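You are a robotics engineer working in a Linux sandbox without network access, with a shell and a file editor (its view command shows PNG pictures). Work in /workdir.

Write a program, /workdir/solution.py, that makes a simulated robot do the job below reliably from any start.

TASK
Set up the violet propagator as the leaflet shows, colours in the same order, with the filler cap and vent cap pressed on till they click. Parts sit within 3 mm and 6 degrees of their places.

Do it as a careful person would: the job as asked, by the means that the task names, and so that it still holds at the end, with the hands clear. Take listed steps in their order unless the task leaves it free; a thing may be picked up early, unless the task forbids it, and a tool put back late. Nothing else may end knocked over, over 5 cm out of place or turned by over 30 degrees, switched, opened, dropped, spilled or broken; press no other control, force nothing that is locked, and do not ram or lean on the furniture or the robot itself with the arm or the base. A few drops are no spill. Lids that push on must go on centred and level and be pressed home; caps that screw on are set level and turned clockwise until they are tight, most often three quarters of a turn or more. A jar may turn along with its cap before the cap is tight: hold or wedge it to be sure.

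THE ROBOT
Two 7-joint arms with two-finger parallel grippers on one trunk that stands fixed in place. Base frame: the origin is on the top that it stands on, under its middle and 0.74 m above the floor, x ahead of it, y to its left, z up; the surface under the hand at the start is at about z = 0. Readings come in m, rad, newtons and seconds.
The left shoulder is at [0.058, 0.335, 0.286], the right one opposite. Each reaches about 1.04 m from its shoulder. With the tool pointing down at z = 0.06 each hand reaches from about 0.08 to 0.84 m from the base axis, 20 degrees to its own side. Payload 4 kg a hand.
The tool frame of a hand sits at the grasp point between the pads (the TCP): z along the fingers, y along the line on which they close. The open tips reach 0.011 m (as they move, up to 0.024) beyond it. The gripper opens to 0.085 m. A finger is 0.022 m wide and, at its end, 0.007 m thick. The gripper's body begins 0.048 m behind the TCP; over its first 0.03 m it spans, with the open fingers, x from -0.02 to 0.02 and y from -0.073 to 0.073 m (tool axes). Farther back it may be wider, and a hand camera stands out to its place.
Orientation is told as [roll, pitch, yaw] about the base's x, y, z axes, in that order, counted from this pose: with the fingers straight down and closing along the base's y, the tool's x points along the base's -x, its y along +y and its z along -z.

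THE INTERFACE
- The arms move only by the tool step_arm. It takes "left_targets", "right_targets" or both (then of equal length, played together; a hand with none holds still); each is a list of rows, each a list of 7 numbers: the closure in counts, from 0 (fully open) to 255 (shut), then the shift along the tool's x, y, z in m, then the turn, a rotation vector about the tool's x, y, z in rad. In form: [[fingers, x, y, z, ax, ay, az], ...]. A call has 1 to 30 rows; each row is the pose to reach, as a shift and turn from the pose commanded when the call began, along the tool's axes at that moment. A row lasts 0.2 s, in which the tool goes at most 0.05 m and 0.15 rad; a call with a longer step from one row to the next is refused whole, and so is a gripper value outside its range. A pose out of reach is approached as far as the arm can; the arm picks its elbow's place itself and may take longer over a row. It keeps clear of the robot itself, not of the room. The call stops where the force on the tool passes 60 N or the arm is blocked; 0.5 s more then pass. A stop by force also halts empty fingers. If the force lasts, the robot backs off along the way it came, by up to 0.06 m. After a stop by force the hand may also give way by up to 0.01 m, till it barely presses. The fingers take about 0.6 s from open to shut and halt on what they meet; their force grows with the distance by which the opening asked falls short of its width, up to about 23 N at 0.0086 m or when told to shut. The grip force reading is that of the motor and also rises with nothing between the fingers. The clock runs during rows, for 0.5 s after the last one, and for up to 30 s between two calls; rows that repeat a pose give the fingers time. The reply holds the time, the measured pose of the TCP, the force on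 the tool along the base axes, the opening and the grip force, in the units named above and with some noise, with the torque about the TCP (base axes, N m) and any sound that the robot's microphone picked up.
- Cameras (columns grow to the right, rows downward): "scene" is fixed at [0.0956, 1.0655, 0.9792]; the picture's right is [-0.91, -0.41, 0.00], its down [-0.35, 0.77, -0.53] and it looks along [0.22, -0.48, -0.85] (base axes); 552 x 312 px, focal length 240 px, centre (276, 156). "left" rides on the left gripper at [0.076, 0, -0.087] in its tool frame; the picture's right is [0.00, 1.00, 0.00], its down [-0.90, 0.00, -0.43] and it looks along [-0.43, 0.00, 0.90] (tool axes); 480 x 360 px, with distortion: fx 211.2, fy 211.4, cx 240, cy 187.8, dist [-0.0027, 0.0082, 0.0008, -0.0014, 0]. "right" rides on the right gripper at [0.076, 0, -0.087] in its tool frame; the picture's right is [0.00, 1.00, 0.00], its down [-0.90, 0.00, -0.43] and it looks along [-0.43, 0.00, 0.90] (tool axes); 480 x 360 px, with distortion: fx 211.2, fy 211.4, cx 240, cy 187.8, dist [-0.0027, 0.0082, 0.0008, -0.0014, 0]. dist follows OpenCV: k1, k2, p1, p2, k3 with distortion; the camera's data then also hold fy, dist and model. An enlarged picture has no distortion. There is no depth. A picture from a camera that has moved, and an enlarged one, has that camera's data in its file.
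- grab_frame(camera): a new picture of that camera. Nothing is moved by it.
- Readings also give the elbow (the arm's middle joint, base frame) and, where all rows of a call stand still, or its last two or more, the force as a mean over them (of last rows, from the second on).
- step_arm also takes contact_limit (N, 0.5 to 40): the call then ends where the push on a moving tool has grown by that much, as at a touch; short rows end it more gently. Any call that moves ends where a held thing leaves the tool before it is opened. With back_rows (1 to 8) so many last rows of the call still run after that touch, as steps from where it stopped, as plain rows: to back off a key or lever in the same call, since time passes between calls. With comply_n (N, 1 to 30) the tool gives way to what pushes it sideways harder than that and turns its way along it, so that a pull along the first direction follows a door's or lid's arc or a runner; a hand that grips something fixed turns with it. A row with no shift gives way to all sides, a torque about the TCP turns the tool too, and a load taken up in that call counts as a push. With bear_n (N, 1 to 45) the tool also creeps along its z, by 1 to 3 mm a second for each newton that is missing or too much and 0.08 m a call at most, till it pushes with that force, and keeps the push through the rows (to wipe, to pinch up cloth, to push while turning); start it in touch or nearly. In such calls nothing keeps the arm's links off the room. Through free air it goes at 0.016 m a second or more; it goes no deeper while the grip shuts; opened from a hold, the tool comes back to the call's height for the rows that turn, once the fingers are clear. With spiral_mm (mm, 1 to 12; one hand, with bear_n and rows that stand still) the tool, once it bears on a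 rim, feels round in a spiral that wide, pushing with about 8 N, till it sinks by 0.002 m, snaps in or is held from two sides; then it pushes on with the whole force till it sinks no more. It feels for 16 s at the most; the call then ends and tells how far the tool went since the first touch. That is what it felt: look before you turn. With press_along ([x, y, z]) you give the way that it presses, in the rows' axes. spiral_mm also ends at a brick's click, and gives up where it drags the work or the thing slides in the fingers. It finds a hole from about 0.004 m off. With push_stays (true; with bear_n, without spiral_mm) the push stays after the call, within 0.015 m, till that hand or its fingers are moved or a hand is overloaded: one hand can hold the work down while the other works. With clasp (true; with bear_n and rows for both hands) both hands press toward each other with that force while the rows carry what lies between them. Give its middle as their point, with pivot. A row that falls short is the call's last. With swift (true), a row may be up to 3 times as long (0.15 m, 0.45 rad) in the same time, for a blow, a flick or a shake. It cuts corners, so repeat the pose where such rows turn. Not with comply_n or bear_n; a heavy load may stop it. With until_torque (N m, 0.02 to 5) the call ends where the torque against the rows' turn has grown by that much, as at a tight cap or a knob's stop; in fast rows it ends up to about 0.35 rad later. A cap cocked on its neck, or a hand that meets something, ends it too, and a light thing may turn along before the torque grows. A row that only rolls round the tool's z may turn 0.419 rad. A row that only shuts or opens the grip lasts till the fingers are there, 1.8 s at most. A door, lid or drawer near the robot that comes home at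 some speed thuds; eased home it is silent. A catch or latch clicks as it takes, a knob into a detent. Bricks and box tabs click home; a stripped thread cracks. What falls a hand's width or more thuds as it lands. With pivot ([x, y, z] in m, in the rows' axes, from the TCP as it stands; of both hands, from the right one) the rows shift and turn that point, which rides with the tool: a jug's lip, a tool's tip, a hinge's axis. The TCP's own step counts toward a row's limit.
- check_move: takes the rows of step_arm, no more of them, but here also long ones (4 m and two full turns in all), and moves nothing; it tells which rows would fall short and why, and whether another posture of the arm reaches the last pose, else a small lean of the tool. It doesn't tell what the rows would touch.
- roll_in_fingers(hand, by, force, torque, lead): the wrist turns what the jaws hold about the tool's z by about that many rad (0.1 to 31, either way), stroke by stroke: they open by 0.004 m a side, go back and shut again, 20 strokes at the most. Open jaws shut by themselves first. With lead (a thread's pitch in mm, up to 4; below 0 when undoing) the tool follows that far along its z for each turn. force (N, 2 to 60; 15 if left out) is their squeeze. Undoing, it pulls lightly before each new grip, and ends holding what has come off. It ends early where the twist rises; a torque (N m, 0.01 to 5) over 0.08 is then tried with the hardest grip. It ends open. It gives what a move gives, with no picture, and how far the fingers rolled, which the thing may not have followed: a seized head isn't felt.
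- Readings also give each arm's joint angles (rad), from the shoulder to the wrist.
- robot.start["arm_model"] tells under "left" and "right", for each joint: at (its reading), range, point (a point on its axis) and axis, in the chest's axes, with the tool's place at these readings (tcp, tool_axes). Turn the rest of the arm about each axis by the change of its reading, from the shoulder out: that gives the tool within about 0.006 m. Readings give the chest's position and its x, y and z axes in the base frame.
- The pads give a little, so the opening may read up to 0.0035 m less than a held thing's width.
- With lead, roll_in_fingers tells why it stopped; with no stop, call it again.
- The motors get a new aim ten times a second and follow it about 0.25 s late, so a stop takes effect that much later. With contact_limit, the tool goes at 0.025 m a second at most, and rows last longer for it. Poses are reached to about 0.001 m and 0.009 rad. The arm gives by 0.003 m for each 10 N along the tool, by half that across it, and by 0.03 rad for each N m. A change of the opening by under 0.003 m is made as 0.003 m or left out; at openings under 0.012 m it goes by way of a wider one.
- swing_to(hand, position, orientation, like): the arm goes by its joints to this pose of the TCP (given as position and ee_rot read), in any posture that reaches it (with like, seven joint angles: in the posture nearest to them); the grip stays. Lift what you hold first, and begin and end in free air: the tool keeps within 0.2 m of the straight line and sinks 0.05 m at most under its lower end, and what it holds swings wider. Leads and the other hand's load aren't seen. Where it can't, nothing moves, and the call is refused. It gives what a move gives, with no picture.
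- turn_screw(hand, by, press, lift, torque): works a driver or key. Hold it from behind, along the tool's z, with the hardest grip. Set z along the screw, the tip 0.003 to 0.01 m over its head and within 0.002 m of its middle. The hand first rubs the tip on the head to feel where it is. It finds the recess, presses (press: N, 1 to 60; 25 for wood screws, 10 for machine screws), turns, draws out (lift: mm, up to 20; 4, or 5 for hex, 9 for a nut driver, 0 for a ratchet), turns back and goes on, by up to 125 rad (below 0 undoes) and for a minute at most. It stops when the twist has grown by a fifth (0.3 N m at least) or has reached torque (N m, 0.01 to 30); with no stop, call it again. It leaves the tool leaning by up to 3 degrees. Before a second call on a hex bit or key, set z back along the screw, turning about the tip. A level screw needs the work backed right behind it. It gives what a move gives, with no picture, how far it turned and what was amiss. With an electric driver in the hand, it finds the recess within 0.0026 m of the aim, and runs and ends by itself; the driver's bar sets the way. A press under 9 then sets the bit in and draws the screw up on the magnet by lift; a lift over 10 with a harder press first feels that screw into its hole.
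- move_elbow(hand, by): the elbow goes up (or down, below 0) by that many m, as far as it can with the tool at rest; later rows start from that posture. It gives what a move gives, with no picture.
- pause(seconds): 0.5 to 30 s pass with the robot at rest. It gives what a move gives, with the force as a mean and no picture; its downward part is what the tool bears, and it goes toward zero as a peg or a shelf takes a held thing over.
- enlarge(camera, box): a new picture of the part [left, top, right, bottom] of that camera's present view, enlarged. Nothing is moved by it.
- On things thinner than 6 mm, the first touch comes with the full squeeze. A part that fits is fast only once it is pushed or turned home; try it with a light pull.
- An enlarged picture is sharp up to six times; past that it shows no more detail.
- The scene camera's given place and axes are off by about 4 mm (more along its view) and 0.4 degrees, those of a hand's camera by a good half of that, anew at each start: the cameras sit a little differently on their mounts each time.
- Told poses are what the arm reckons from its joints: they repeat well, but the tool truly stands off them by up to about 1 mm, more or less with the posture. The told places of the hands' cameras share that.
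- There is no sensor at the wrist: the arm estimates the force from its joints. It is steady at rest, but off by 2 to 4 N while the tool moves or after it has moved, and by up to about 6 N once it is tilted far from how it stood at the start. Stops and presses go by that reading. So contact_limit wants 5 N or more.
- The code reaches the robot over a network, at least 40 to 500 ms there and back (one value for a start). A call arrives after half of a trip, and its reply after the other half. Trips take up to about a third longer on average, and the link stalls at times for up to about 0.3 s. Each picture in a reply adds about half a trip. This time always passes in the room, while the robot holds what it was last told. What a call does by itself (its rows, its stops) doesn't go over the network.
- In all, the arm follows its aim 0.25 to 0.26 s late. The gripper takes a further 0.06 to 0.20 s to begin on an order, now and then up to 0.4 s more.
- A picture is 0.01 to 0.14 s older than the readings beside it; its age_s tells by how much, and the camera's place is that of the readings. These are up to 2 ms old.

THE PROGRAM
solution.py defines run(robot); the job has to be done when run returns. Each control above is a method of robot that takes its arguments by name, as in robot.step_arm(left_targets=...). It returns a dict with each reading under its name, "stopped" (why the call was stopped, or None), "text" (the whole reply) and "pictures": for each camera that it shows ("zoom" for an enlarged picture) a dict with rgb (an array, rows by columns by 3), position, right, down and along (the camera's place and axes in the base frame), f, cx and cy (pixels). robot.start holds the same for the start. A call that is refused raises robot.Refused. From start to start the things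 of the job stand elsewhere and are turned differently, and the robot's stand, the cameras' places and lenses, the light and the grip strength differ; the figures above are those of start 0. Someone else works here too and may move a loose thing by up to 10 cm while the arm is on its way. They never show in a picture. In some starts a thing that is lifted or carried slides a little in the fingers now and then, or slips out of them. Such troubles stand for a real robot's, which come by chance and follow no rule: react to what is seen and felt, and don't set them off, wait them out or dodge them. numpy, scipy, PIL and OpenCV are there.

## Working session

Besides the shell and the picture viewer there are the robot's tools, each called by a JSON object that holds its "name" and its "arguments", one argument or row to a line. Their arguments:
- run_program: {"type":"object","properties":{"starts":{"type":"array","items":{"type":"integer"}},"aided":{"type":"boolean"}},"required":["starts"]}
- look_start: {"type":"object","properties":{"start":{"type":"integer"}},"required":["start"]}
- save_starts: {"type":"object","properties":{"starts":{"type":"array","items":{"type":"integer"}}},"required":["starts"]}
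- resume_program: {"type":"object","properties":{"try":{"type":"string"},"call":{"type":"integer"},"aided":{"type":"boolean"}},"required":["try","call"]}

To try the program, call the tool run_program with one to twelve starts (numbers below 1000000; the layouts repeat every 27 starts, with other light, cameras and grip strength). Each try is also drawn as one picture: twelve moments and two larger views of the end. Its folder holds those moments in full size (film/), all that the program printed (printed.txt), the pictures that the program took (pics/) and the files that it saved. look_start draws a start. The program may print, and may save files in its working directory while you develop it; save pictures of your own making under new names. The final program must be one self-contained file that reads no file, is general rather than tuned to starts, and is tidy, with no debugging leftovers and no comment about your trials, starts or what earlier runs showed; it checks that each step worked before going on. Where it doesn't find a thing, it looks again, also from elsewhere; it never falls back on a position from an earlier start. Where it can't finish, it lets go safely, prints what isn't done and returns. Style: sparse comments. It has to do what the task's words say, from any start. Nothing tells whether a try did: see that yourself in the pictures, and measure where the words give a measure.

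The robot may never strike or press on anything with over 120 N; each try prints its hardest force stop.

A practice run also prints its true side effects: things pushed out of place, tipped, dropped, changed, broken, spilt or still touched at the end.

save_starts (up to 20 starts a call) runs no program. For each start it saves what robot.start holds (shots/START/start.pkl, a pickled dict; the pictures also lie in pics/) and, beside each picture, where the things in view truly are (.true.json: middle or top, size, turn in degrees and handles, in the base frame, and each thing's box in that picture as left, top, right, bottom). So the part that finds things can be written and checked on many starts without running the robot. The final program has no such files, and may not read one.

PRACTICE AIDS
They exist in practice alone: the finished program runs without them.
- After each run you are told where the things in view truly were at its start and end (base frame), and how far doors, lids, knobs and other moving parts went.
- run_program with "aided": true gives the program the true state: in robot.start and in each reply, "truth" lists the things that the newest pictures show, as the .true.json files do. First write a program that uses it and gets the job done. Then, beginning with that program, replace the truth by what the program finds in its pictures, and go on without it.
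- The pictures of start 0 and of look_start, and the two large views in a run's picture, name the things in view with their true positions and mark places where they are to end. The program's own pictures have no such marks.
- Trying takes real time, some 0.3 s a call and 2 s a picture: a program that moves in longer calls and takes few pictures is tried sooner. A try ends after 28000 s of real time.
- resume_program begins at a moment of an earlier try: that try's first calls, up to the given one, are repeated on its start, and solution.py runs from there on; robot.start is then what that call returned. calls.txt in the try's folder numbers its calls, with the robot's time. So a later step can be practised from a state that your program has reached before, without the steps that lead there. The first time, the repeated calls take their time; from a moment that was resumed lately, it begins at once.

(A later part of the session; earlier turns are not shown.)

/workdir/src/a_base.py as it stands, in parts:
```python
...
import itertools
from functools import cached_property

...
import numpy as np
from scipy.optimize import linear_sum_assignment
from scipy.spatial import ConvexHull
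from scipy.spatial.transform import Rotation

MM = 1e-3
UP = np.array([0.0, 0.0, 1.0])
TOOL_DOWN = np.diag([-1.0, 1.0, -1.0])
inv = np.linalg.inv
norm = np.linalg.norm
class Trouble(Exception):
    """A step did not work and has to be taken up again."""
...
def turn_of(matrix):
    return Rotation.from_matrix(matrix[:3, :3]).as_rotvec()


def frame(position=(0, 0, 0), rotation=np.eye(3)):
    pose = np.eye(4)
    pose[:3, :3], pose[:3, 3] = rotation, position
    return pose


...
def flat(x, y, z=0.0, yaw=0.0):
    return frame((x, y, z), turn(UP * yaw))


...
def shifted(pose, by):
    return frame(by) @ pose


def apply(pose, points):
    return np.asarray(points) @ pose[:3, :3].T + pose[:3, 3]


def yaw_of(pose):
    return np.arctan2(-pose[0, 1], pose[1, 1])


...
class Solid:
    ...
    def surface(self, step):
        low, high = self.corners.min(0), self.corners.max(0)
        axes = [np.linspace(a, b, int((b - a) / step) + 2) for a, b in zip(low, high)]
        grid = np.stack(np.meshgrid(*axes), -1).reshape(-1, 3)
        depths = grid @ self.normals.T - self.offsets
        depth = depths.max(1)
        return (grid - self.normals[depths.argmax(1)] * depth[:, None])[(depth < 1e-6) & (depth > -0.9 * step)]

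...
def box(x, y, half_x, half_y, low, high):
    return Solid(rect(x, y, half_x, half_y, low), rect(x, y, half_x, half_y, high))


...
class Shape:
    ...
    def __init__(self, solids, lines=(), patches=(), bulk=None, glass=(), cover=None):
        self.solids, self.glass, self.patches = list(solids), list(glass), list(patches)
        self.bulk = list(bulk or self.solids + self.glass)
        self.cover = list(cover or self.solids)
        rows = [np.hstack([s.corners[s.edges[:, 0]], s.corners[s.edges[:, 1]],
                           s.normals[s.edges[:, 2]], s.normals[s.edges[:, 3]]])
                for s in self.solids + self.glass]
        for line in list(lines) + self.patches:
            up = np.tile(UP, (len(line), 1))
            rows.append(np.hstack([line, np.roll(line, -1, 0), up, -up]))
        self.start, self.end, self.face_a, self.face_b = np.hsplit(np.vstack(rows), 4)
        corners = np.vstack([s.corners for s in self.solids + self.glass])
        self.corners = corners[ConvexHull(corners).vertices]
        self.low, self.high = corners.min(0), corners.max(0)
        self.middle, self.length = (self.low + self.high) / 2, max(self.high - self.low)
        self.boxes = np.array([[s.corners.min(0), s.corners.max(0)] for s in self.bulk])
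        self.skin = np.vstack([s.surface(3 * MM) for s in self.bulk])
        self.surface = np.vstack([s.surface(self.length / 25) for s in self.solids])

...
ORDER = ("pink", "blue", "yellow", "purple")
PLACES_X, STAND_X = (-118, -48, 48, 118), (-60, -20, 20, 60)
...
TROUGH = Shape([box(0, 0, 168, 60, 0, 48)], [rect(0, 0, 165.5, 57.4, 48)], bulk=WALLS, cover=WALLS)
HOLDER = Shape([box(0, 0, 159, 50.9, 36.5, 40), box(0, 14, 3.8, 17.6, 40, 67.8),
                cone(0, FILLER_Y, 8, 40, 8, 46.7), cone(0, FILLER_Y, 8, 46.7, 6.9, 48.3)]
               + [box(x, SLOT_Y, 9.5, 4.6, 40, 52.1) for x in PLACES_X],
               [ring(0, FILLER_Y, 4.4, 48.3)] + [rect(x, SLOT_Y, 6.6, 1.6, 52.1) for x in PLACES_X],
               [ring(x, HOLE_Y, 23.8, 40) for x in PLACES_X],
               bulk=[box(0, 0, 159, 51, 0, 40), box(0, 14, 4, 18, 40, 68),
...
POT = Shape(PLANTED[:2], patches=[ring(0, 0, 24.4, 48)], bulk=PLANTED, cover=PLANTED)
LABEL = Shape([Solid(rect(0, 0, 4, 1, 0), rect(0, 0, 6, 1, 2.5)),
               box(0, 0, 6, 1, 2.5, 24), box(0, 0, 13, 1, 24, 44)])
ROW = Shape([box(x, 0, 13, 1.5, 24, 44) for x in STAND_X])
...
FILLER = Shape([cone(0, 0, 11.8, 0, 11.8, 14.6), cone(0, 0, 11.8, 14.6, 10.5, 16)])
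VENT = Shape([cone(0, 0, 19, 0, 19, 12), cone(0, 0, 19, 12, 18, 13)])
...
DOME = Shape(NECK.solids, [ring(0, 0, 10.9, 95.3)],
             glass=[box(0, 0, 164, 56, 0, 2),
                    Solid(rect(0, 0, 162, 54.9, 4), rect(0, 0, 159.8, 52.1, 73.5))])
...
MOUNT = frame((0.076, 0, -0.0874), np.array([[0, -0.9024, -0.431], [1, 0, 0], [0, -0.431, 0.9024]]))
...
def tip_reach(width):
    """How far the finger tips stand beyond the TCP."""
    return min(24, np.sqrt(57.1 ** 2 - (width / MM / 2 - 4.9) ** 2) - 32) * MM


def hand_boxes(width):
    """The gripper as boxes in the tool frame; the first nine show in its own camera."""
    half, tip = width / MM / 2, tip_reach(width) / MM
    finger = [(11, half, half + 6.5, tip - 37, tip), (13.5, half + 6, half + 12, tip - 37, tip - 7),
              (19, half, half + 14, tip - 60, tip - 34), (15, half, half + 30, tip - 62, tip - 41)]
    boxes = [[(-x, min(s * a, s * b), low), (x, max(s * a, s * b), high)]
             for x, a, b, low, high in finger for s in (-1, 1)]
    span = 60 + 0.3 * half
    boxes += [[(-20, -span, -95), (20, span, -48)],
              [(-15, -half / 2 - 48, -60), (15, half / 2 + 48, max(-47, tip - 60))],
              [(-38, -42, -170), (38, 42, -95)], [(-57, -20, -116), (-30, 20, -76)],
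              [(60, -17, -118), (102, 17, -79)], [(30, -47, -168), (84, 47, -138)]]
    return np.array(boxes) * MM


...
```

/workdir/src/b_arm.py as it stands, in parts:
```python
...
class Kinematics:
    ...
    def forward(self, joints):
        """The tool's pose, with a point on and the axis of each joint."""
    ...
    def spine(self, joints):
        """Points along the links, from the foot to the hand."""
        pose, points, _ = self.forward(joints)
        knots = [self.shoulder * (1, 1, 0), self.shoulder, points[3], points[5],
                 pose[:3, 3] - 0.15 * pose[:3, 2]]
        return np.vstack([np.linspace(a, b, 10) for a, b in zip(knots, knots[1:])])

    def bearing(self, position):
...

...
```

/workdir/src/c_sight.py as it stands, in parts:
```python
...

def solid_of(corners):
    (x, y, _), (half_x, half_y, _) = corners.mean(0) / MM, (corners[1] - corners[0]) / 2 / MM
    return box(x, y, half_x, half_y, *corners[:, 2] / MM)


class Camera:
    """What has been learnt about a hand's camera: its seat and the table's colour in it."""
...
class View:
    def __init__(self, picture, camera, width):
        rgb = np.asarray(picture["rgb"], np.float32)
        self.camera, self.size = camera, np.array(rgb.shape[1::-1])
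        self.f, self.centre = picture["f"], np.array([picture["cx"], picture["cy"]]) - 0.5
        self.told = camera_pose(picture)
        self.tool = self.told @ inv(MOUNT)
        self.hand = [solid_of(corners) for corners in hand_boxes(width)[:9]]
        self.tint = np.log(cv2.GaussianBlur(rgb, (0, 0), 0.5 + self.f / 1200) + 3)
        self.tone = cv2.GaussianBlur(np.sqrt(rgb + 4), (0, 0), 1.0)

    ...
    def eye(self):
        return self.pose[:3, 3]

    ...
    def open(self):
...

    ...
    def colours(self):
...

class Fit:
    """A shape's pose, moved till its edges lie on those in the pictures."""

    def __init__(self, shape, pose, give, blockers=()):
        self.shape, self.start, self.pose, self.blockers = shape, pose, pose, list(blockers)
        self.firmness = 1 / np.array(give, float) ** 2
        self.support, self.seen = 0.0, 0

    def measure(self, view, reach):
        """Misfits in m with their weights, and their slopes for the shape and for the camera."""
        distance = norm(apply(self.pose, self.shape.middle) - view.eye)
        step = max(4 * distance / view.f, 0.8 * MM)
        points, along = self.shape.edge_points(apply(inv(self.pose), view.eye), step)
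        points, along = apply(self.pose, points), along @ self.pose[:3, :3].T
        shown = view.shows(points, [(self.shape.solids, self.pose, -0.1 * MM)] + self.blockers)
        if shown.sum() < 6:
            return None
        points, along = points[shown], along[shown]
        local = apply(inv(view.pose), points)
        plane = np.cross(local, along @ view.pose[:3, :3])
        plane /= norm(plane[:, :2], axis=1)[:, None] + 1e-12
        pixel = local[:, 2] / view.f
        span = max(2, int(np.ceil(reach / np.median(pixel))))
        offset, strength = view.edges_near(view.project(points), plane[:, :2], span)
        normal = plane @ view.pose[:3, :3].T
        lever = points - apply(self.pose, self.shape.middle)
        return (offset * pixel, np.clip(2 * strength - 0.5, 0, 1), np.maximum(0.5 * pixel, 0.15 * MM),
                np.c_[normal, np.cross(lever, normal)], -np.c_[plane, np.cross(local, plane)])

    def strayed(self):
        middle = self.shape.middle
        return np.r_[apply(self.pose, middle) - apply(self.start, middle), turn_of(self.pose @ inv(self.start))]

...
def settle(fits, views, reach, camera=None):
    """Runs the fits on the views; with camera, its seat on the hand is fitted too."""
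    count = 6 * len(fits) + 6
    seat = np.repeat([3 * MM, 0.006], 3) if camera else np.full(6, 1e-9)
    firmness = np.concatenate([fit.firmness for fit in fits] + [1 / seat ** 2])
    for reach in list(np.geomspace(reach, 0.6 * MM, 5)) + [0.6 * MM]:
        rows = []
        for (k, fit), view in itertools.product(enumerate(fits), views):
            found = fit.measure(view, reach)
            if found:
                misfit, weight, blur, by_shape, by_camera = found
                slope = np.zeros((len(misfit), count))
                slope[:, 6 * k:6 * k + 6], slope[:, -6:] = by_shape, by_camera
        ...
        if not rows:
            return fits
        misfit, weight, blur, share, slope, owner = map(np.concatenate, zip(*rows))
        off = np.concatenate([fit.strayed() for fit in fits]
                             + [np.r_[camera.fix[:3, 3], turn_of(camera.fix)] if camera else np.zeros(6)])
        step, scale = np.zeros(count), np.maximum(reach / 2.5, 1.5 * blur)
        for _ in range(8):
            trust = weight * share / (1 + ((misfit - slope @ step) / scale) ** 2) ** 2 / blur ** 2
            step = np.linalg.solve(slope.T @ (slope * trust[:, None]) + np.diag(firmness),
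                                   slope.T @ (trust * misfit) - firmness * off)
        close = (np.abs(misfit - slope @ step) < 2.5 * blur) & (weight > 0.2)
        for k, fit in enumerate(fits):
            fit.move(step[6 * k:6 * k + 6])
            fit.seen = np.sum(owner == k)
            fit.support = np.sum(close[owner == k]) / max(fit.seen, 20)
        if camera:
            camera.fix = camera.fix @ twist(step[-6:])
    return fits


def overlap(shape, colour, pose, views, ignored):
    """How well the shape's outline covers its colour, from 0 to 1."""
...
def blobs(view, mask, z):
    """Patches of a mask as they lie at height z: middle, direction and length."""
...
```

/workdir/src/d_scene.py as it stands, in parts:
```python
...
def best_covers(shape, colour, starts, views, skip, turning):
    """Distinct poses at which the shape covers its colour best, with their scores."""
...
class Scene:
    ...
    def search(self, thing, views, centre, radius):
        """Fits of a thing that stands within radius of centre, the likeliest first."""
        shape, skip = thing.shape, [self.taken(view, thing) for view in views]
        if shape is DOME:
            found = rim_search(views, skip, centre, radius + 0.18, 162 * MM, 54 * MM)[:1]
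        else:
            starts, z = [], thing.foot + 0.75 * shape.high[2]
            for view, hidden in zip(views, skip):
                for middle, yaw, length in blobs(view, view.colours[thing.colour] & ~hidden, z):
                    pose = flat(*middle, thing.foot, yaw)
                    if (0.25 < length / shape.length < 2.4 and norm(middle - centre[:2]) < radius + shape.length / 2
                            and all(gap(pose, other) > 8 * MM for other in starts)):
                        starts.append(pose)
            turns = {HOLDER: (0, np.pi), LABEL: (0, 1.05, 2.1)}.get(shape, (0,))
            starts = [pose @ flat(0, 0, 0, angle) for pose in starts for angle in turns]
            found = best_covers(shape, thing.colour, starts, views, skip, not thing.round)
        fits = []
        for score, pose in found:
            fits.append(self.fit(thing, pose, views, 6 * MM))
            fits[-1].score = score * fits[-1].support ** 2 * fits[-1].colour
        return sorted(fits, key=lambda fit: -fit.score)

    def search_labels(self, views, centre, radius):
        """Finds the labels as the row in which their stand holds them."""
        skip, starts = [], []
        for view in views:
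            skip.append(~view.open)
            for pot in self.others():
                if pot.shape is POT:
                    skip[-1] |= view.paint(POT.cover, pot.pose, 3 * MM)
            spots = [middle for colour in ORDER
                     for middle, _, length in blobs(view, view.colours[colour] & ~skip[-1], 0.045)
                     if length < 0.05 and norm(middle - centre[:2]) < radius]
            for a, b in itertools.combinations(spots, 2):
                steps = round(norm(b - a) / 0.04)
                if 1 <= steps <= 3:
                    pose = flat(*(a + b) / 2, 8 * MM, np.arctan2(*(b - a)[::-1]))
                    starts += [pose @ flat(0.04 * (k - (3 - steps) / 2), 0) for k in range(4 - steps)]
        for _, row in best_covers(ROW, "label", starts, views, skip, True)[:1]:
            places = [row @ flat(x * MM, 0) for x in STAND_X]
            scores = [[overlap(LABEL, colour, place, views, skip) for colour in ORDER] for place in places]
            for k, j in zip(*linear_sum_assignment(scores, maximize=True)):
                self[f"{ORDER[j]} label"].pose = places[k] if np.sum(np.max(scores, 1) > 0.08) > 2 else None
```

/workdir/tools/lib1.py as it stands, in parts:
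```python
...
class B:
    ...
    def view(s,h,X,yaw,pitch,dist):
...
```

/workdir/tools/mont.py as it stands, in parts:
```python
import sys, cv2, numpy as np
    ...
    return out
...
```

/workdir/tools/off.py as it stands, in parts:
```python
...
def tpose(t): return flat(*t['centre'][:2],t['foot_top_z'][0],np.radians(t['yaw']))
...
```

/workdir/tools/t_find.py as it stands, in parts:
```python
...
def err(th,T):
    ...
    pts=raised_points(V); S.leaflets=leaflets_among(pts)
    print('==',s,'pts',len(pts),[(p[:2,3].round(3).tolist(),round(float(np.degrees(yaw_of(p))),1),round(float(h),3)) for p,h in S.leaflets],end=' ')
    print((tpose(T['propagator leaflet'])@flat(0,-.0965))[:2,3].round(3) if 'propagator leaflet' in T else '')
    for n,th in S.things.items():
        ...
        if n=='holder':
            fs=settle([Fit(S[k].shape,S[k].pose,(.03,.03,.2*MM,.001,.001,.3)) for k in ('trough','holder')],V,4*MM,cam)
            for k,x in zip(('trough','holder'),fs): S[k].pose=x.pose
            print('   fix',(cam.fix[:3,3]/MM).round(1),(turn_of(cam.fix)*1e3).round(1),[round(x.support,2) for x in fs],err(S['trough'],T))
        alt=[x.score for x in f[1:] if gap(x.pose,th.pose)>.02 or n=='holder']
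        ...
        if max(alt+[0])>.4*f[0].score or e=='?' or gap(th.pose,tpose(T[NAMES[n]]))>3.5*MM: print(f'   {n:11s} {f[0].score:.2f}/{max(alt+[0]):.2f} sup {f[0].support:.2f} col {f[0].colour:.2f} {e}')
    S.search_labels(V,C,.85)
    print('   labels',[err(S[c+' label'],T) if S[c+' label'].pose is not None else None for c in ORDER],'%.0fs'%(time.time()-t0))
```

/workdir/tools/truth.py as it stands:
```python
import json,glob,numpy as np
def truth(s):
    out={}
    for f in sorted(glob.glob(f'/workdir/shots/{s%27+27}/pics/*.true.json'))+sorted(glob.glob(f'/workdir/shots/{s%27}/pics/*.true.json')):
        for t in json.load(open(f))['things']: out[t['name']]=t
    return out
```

```bash
cd /workdir && python3 - <<'E'
s=open('/workdir/src/d_scene.py').read()
a=s.index("            spots = [middle for colour in ORDER")
s=s[:a]+'''            spots = [(colour, middle) for colour in ORDER
                     for middle, _, length in blobs(view, view.colours[colour] & ~skip[-1], 0.045)
                     if length < 0.05 and norm(middle - centre[:2]) < radius]
            for (colour_a, a), (colour_b, b) in itertools.combinations(spots, 2):
                steps = round(norm(b - a) / 0.04)
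                if 1 <= steps <= 3 and colour_a != colour_b:
                    pose = flat(*(a + b) / 2, 8 * MM, np.arctan2(*(b - a)[::-1]))
                    starts += [pose @ flat(0.04 * (k - (3 - steps) / 2), 0) for k in range(4 - steps)]
        best = 0.9
        for _, row in best_covers(ROW, "label", starts, views, skip, True):
            places = [row @ flat(x * MM, 0) for x in STAND_X]
            scores = np.sqrt([[overlap(LABEL, colour, place, views, skip) for place in places] for colour in ORDER])
            match = linear_sum_assignment(scores, maximize=True)
            if scores[match].sum() > best:
                best = scores[match].sum()
                for colour, k in zip(ORDER, match[1]):
                    self[f"{colour} label"].pose = places[k]
        return best
'''
s=s.replace("score * fits[-1].support ** 2 * fits[-1].colour","score * fits[-1].support ** 3 * fits[-1].colour ** 0.5")
open('/workdir/src/d_scene.py','w').write(s)
s=open('tools/t_find.py').read()
s=s.replace("Fit(S[k].shape,S[k].pose,","Fit(S[k].shape,flat(*S[k].pose[:2,3],0,yaw_of(S[k].pose)),").replace("[round(x.support,2) for x in fs]","[round(float(x.support),2) for x in fs]")
s=s.replace("    S.search_labels(V,C,.85)\n    print('   labels',[err(S[c+' label'],T) if S[c+' label'].pose is not None else None for c in ORDER]","    b=S.search_labels(V,C,.85)\n    print('   labels %.2f'%b,[err(S[c+' label'],T) if S[c+' label'].pose is not None else None for c in ORDER[:2]]")
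s=s.replace("    print('==',s,'pts',len(pts),[(p[:2,3].round(3).tolist(),round(float(np.degrees(yaw_of(p))),1),round(float(h),3)) for p,h in S.leaflets],end=' ')\n    print((tpose(T['propagator leaflet'])@flat(0,-.0965))[:2,3].round(3) if 'propagator leaflet' in T else '')","    print('==',s)")
open('tools/t_find.py','w').write(s)
E
python3 tools/t_find.py 0 4 7 9 12 16 21 23 24 25
```

```text
== 0
   trough      0.30/0.00 sup 0.72 col 0.77 [ 1.7  2.5 -1.8] -0.1
   fix [ 0.9 -0.4 -2.7] [-2.6  4.2  1.2] [0.74, 0.64] [ 0.9  0.6 -0.2] -0.3
   dome        0.32/0.00 sup 0.64 col 1.00 [ 2.9 -0.7  3.1] 0.5
   labels 2.25 ['[-0.5 -2.2  0. ] 0.9', '[-2.1 -2.   0. ] 0.9'] 8s
== 4
   trough      0.27/0.02 sup 0.69 col 0.81 [-2.3  0.8 -2.7] 0.1
   fix [-1.8 -1.3 -5.8] [0.8 3.6 2.5] [0.77, 0.67] [ 0.1  2.2 -0.2] 0.5
   dome        0.20/0.00 sup 0.64 col 1.00 [-1.1  4.2  1.2] 0.2
   labels 2.15 ['[0.2 1.2 0. ] 0.4', '[-0.9  1.1  0. ] 0.4'] 7s
== 7
   trough      0.36/0.04 sup 0.74 col 0.87 [ 0.7  3.  -2.4] 0.7
   fix [ 1.6 -1.6 -3. ] [-3.   3.1  3. ] [0.8, 0.76] [1.8 0.5 0.1] 0.4
   dome        0.36/0.00 sup 0.64 col 1.00 [5.3 3.7 0.3] 0.0
   labels 2.42 ['[ 2.2 -0.   0. ] 0.2', '[1.2 0.4 0. ] 0.2'] 8s
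== 9
   trough      0.24/0.01 sup 0.66 col 0.84 [ 0.7  4.9 -6.1] -0.4
   fix [ 1.8  2.9 -4.3] [2.4 3.7 2.8] [0.77, 0.6] [ 2.5  1.  -0.1] -0.5
   holder      0.11/0.00 sup 0.58 col 0.62 [ 3.1  3.1 -0.1] -0.8
   filler cap  0.26/0.02 sup 0.82 col 0.58 [ 2.3  1.7 -3.1]
   vent cap    0.27/0.10 sup 0.83 col 0.54 [ 1.   0.5 -4.4]
   dome        0.24/0.00 sup 0.64 col 1.00 [4.5 6.8 1. ] 0.5
   labels 1.93 ['[ 1.3 -0.2  0. ] -0.6', '[ 1.4 -0.8  0. ] -0.6'] 8s
== 12
   trough      0.26/0.01 sup 0.69 col 0.79 [-3.  -2.7  0.4] -0.1
   fix [-1.9 -0.5 -0.7] [ 1.9  0.1 -0. ] [0.73, 0.73] [-1.2 -2.1 -0.2] -0.1
   vent cap    0.25/0.15 sup 0.78 col 0.59 [-0.3 -1.6 -2. ]
   pink pot    0.28/0.01 sup 0.85 col 0.70 [-4.7 -1.9 -2.1]
   blue pot    0.31/0.00 sup 0.90 col 0.53 [-2.9 -2.1 -0.2]
   yellow pot  0.20/0.01 sup 0.69 col 0.63 [-1.8 -4.9  0.8]
   purple pot  0.35/0.02 sup 0.83 col 0.64 [-3.3 -3.1  0.1]
   labels 2.07 ['?', '?'] 7s
== 16
   fix [ 1.4  0.6 -0.4] [ 0.5 -0.8  1.1] [0.83, 0.71] [ 1.7 -1.2 -0. ] -0.7
   labels 2.88 ['[ 0.2 -1.4  0. ] 0.5', '[ 0.4 -1.1  0. ] 0.5'] 9s
== 21
   trough      0.26/0.00 sup 0.68 col 0.81 [-1.5  5.7  0.7] 0.2
   fix [ 1.1 -2.4 -5.7] [ 5.  -0.   3.5] [0.77, 0.73] [ 2.3  1.2 -0.2] -0.1
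   labels 1.35 ['[ 2.2 -2.3  0. ] -0.0', '[  82.1 -141.6    0. ] -0.0'] 8s
== 23
   fix [-1.6 -2.4 -0.7] [-2.1  0.6 -4.3] [0.76, 0.68] [-0.6  3.2 -0.2] 0.5
   holder      0.24/0.03 sup 0.68 col 0.72 [-1.7  4.3 -0.1] 0.4
   dome        0.39/0.00 sup 0.67 col 1.00 [-0.7  7.1  2. ] 0.4
   labels 2.18 ['[0.3 1.6 0. ] 0.0', '[0.6 1.8 0. ] 0.0'] 9s
== 24
   fix [ 1.8 -0.2 -3.4] [ 0.5 -3.8 -2.3] [0.72, 0.73] [ 2.5 -0.4 -0.2] 0.6
   filler cap  0.44/0.06 sup 0.84 col 0.82 ?
   vent cap    0.25/0.09 sup 0.78 col 0.58 [ 2.8  0.1 -2.5]
   yellow pot  0.10/0.01 sup 0.62 col 0.51 [ 1.5 -3.8  0.3]
   labels 2.10 ['[ 2.8 -0.4  0. ] 0.6', '[ 1.9 -0.6  0. ] 0.6'] 9s
== 25
   fix [ 0.1 -1.   0.2] [ 0.4 -1.  -2.4] [0.75, 0.74] [ 0.5  0.8 -0.2] 0.3
   dome        0.32/0.00 sup 0.68 col 1.00 [1.6 1.4 5.6] 0.9
   labels 2.94 ['[-0.2  0.8  0. ] 0.3', '[0.4 0.8 0. ] 0.3'] 9s
```

```bash
cd /workdir && python3 - <<'E'
exec(open('/workdir/tools/off.py').read())
for s in range(26):
    st=pickle.load(open(f'shots/{s}/start.pkl','rb')); o=[]
    for h in ('left','right'):
        K=Kinematics(st['arm_model'][h],np.array(st['chest position'])); p=np.array(st[h+'_position'])
        o.append('%4.0f r%.2f z%.2f'%(np.degrees(K.bearing(p)),norm(p[:2]-K.shoulder[:2]),p[2]))
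    print(s,*o,end=' | ' if s%2==0 else '\n')
print(st.keys())
E
tail -5 runs/009_start15/calls.txt | cut -c1-600; cat tools/lib1.py | sed -n 40,91p
```

```text
0   38 r0.47 z0.29   48 r0.47 z0.35 | 1   37 r0.47 z0.28   51 r0.50 z0.32
2   18 r0.39 z0.28   48 r0.47 z0.29 | 3   34 r0.48 z0.28   47 r0.46 z0.34
4   37 r0.47 z0.30   48 r0.47 z0.30 | 5   28 r0.49 z0.28   53 r0.51 z0.33
6   -8 r0.42 z0.35   16 r0.46 z0.27 | 7   37 r0.48 z0.30   52 r0.50 z0.31
8   20 r0.33 z0.32   50 r0.49 z0.26 | 9   29 r0.50 z0.26   47 r0.46 z0.28
10   36 r0.44 z0.26   47 r0.46 z0.35 | 11   37 r0.47 z0.28   51 r0.49 z0.25
12  -46 r0.46 z0.27    9 r0.31 z0.34 | 13   21 r0.40 z0.29   51 r0.50 z0.26
14   90 r0.35 z0.31   49 r0.48 z0.31 | 15   -7 r0.41 z0.32   28 r0.43 z0.31
16   89 r0.48 z0.29   52 r0.51 z0.34 | 17    6 r0.34 z0.35   30 r0.45 z0.28
18   72 r0.35 z0.31   47 r0.57 z0.25 | 19   26 r0.42 z0.33   52 r0.50 z0.33
20   30 r0.43 z0.29   48 r0.47 z0.30 | 21  -12 r0.44 z0.28   30 r0.45 z0.26
22   89 r0.47 z0.28   50 r0.49 z0.25 | 23   89 r0.48 z0.30   46 r0.46 z0.27
24   29 r0.47 z0.32   47 r0.47 z0.34 | 25   25 r0.42 z0.29   49 r0.48 z0.35
dict_keys(['stopped', 'text', 't', 'left_position', 'left_ee_rot', 'left_wrist_force', 'left_wrist_torque', 'left_gripper_width', 'left_grip_force', 'left_joint angles', 'left_elbow', 'right_position', 'right_ee_rot', 'right_wrist_force', 'right_wrist_torque', 'right_gripper_width', 'right_grip_force', 'right_joint angles', 'right_elbow', 'chest position', 'chest axes', 'pictures', 'arm_model'])
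38 52.3 s enlarge
39 59.3 s swing_to
40 63.1 s swing_to
41 63.2 s enlarge
42 63.3 s enlarge
        if abs(q5)>np.pi/2: q5=wrap(q5+np.pi); q6=-q6
        q[4]=q5*s.side; q[5]=q6
        _,Q,P,A=s.fk(q); q[6]=np.arctan2(np.cross(Q[:,0],R[:,0])@A[6],Q[:,0]@R[:,0])
        q=s.ik(p,R,q)
        if q is None: return None
        q=wrap(q)
        return q if np.all((q>s.rng[:,0])&(q<s.rng[:,1])) else None
CAM=np.array([0.076,0,-0.087]); AL=np.array([-0.431,0,0.902])
def proj(p,X):
    d=np.array(X)-p['position']; return np.array([d@p['right'],d@p['down']])/(d@p['along'])*p['f']+[p['cx'],p['cy']]
class B:
    def __init__(s,robot):
        s.r=robot; s.last=robot.start; s.grip={'left':0,'right':0}; s.truth={}
        s.upd(robot.start); s.kin={h:Kin(robot.start['arm_model'][h],np.array(robot.start['chest position'])) for h in s.grip}
    def upd(s,r):
        if 'left_position' in r: s.last=r
        for t in (r.get('truth') or []): s.truth[t['name']]=t
        return r
    def pose(s,h):
        return np.array(s.last[h+'_position']), Rot.from_euler('xyz',s.last[h+'_ee_rot']).as_matrix()@R0
    def swing(s,h,p,R):
        q=s.kin[h].posture(np.array(p,float),R)
        if q is None: print('no posture',p); return None
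        t=s.last['t']; q0=np.array(s.last[h+'_joint angles'])
        try: r=s.upd(s.r.swing_to(hand=h,position=[float(x) for x in p],orientation=Rot.from_matrix(R@R0).as_euler('xyz').tolist(),like=q.tolist()))
        except s.r.Refused as e: print('refused',e); return None
        pp,RR=s.pose(h)
        print('swing dq',np.abs(q-q0).max().round(2),'dt',round(r['t']-t,1),'q err',(np.array(r[h+'_joint angles'])-q).round(2),'p err',((pp-p)*1e3).round(1),'r',(logr(RR@R.T)*1e3).round(0),r['stopped'])
        return r
    def move(s,h,p,R=None,grip=None,v=0.04,w=0.12,hold=0,**k):
        if grip is not None: s.grip[h]=grip
        p0,Ra=s.pose(h)
        if R is None: R=Ra
        d=Ra.T@(np.array(p)-p0); rv=Rot.from_matrix(Ra.T@R).as_rotvec()
        n=max(1,int(np.ceil(max(np.linalg.norm(d)/v,np.linalg.norm(rv)/w))))
        rows=[[s.grip[h],*(d*min(i,n)/n),*(rv*min(i,n)/n)] for i in range(1,n+1+hold)]
        r=s.upd(s.r.step_arm(**{h+'_targets':[[float(x) for x in q] for q in rows]},**k))
        if r['stopped']: print('stopped',r['stopped'])
        return r
    def shot(s,cam,name,box=None):
        r=s.r.grab_frame(camera=cam) if box is None else s.r.enlarge(camera=cam,box=box)
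        s.upd(r)
        pic=r['pictures'][cam if box is None else 'zoom']
        if cam!='scene': pic['tool']=s.pose(cam); pic['hand']=cam
        cv2.imwrite(name+'.png',pic['rgb'][...,::-1]); pickle.dump(pic,open(name+'.pkl','wb')); return pic
    def view(s,h,X,yaw,pitch,dist):
        R=ori(yaw,pitch); return s.swing(h,np.array(X)-R@AL*dist-R@CAM,R)
    def zoom(s,h,name,X,half):
        p,R=s.pose(h); c=s.r.start['pictures'][h]
        pic={'position':p+R@CAM,'right':R[:,1],'along':R@AL,'down':np.cross(R@AL,R[:,1]),'f':c['f'],'cx':c['cx'],'cy':c['cy']}
        u,v=proj(pic,X); u=int(np.clip(u,half,480-half)); v=int(np.clip(v,half*.75,360-half*.75))
        return s.shot(h,name,[u-half,int(v-half*.75),u+half,int(v+half*.75)])
```

```bash
cd /workdir && python3 - <<'E'
s=open('src/c_sight.py').read()
a=s.index("class Fit:"); b=s.index("    def measure(self, view, reach):")
s=s[:a]+'''class Fit:
    """A shape's pose, moved till its edges lie on those in the pictures.

    give tells how far it may stray from rest, along and about the three axes.
    """

    def __init__(self, shape, pose, give, blockers=(), rest=None, axes=np.eye(3)):
        self.shape, self.pose, self.blockers = shape, pose, list(blockers)
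        self.rest = pose if rest is None else rest
        axes = np.kron(np.eye(2), axes)
        self.firmness = axes / np.array(give, float) ** 2 @ axes.T
        self.support, self.colour, self.score = 0.0, 1.0, 0.0

'''+s[b:]
s=s.replace("apply(self.start, middle), turn_of(self.pose @ inv(self.start))]","apply(self.rest, middle), turn_of(self.pose @ inv(self.rest))]")
s=s.replace("firmness = np.concatenate([fit.firmness for fit in fits] + [1 / seat ** 2])","firmness = block_diag(*[fit.firmness for fit in fits], np.diag(1 / seat ** 2))")
s=s.replace("+ np.diag(firmness),","+ firmness,").replace("- firmness * off)","- firmness @ off)")
s=s.replace("""            fit.seen = np.sum(owner == k)
            fit.support = np.sum(close[owner == k]) / max(fit.seen, 20)""","""            fit.support = np.sum(close[owner == k]) / max(np.sum(owner == k), 20)""")
s=s.replace('''def solid_of(corners):
    (x, y, _), (half_x, half_y, _) = corners.mean(0) / MM, (corners[1] - corners[0]) / 2 / MM
    return box(x, y, half_x, half_y, *corners[:, 2] / MM)


''','')
s=s.replace("[solid_of(corners) for corners in hand_boxes(width)[:9]]","hand_solids(round(width / MM))[:9]")
open('src/c_sight.py','w').write(s)

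s=open('src/a_base.py').read()
s=s.replace("from functools import cached_property","from functools import cache, cached_property").replace("from scipy.optimize","from scipy.linalg import block_diag\nfrom scipy.optimize").replace("from scipy.spatial.transform","from scipy.spatial.distance import cdist\nfrom scipy.spatial.transform")
a=s.index("def hand_boxes(width):")
s=s[:a]+'''@cache
def hand_solids(width):
    """The gripper, open by width in mm, in the tool frame; the first nine show in its own camera."""
    half, tip = width / 2, tip_reach(width * MM) / MM
    finger = [(11, half, half + 6.5, tip - 37, tip), (13.5, half + 6, half + 12, tip - 37, tip - 7),
              (18, half, half + 14, tip - 60, tip - 36), (15, half, half + 30, tip - 62, tip - 41)]
    solids = [box(0, side * (inner + outer) / 2, x, (outer - inner) / 2, back, front)
              for x, inner, outer, back, front in finger for side in (-1, 1)]
    return solids + [box(0, 0, 20, 60 + 0.3 * half, -95, -48), box(0, 0, 15, half / 2 + 48, -60, max(-47, tip - 60)),
                     box(0, 0, 38, 42, -170, -95), box(-43, 0, 14, 20, -116, -76),
                     box(81, 0, 21, 17, -118, -79), box(57, 0, 27, 47, -168, -138)]


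@cache
def hand_points(width):
    return np.vstack([solid.surface((3 if k < 4 else 7) * MM) for k, solid in enumerate(hand_solids(width))])
'''
s=s.replace('''        self.boxes = np.array([[s.corners.min(0), s.corners.max(0)] for s in self.bulk])
''','')
s=s.replace("self.skin = np.vstack([s.surface(3 * MM) for s in self.bulk])","self.skin = np.vstack([s.surface(self.length / 30) for s in self.bulk])")
open('src/a_base.py','w').write(s)
E
python3 - <<'E'
s=open('/workdir/src/b_arm.py').read()
if 'class Arm' not in s:
    s+='''

class Arm:
    def __init__(self, robot, name):
        self.robot, self.name = robot, name
        self.kin = Kinematics(robot.start["arm_model"][name], np.array(robot.start["chest position"]))
        self.camera, self.closure = Camera(), 0
        self.held = self.grip = None
        self.note(robot.start)

    def note(self, reply):
        rotation = Rotation.from_euler("xyz", reply[f"{self.name}_ee_rot"]).as_matrix()
        self.pose = frame(reply[f"{self.name}_position"], rotation @ TOOL_DOWN)
        self.joints = np.array(reply[f"{self.name}_joint angles"])
        self.width = reply[f"{self.name}_gripper_width"]
        self.force = np.array(reply[f"{self.name}_wrist_force"])
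        self.stopped, self.text = reply["stopped"], reply["text"]

    def call(self, control, **arguments):
        try:
            self.note(getattr(self.robot, control)(**arguments))
        except self.robot.Refused as refusal:
            raise Trouble(f"a move of the {self.name} arm was refused: {refusal}") from None

    def step(self, delta, pace=0.02, rest=0, **options):
        """Moves straight by delta, given in the tool's axes, at most pace a row."""
        way = np.r_[delta[:3, 3], turn_of(delta)]
        count = int(np.clip(np.ceil(max(norm(way[:3]) / pace, norm(way[3:]) / 0.07)), 1, 30 - rest))
        rows = [[self.closure, *map(float, way * min(k / count, 1))] for k in range(1, count + rest + 1)]
        self.call("step_arm", **{f"{self.name}_targets": rows}, **options)
        if self.stopped and not options:
            raise Trouble(f"the {self.name} arm was stopped: {self.stopped}")

    def go(self, pose, pace=0.02, **options):
        self.step(inv(self.pose) @ pose, pace, **options)

    def rise(self, by, pace=0.02, **options):
        self.go(shifted(self.pose, UP * by), pace, **options)

    def swing(self, pose, joints):
        angles = Rotation.from_matrix(pose[:3, :3] @ TOOL_DOWN).as_euler("xyz")
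        self.call("swing_to", hand=self.name, position=pose[:3, 3].tolist(), orientation=angles.tolist(),
                  like=joints.tolist())
        if self.stopped:
            raise Trouble(f"the {self.name} arm was stopped: {self.stopped}")

    def open_to(self, width):
        closure = round(np.interp(width / MM, (0, 4.4, 18.4, 52.4, 85.1), (255, 240, 200, 100, 0)))
        if closure != self.closure:
            self.closure = closure
            self.step(np.eye(4), rest=1)

    def look(self, points=None):
        """A picture from the hand's camera, enlarged about the points if there are any."""
        region = [0, 0, 480, 360]
        if points is not None:
            local = apply(inv(self.pose @ MOUNT @ self.camera.fix), points)
            pixels = np.clip(local[:, :2] / np.maximum(local[:, 2:], 0.02) * 211 + (240, 188), 0, (480, 360))
            half = np.clip(np.max((np.ptp(pixels, axis=0) / 2 + 12) / (4, 3)), 10, 60) * np.array([4, 3])
            middle = np.clip((pixels.min(0) + pixels.max(0)) / 2, half, (480, 360) - half)
            region = [int(round(x)) for x in (*(middle - half), *(middle + half))]
        return View(self.robot.enlarge(camera=self.name, box=region)["pictures"]["zoom"], self.camera, self.width)

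    def body(self, joints, width=85):
        """A few points that stand for the arm and its hand."""
        pose = self.kin.forward(joints)[0]
        return np.vstack([self.kin.spine(joints), apply(pose, [(0, 0, -0.02), (0, 0, -0.08), (0.06, 0, -0.11)])])
'''
open('/workdir/src/b_arm.py','w').write(s)
E
python3 - <<'E'
exec(open('/workdir/tools/off.py').read())
print(len(hand_points(60)),len(DOME.skin),len(POT.skin),len(HOLDER.skin),len(LABEL.skin),[len(x.surface) for x in (POT,LABEL,HOLDER,TROUGH,VENT,FILLER)])
E
```

```text
5174 1881 6406 1072 1407 [3154, 1014, 636, 1150, 2604, 3665]
```

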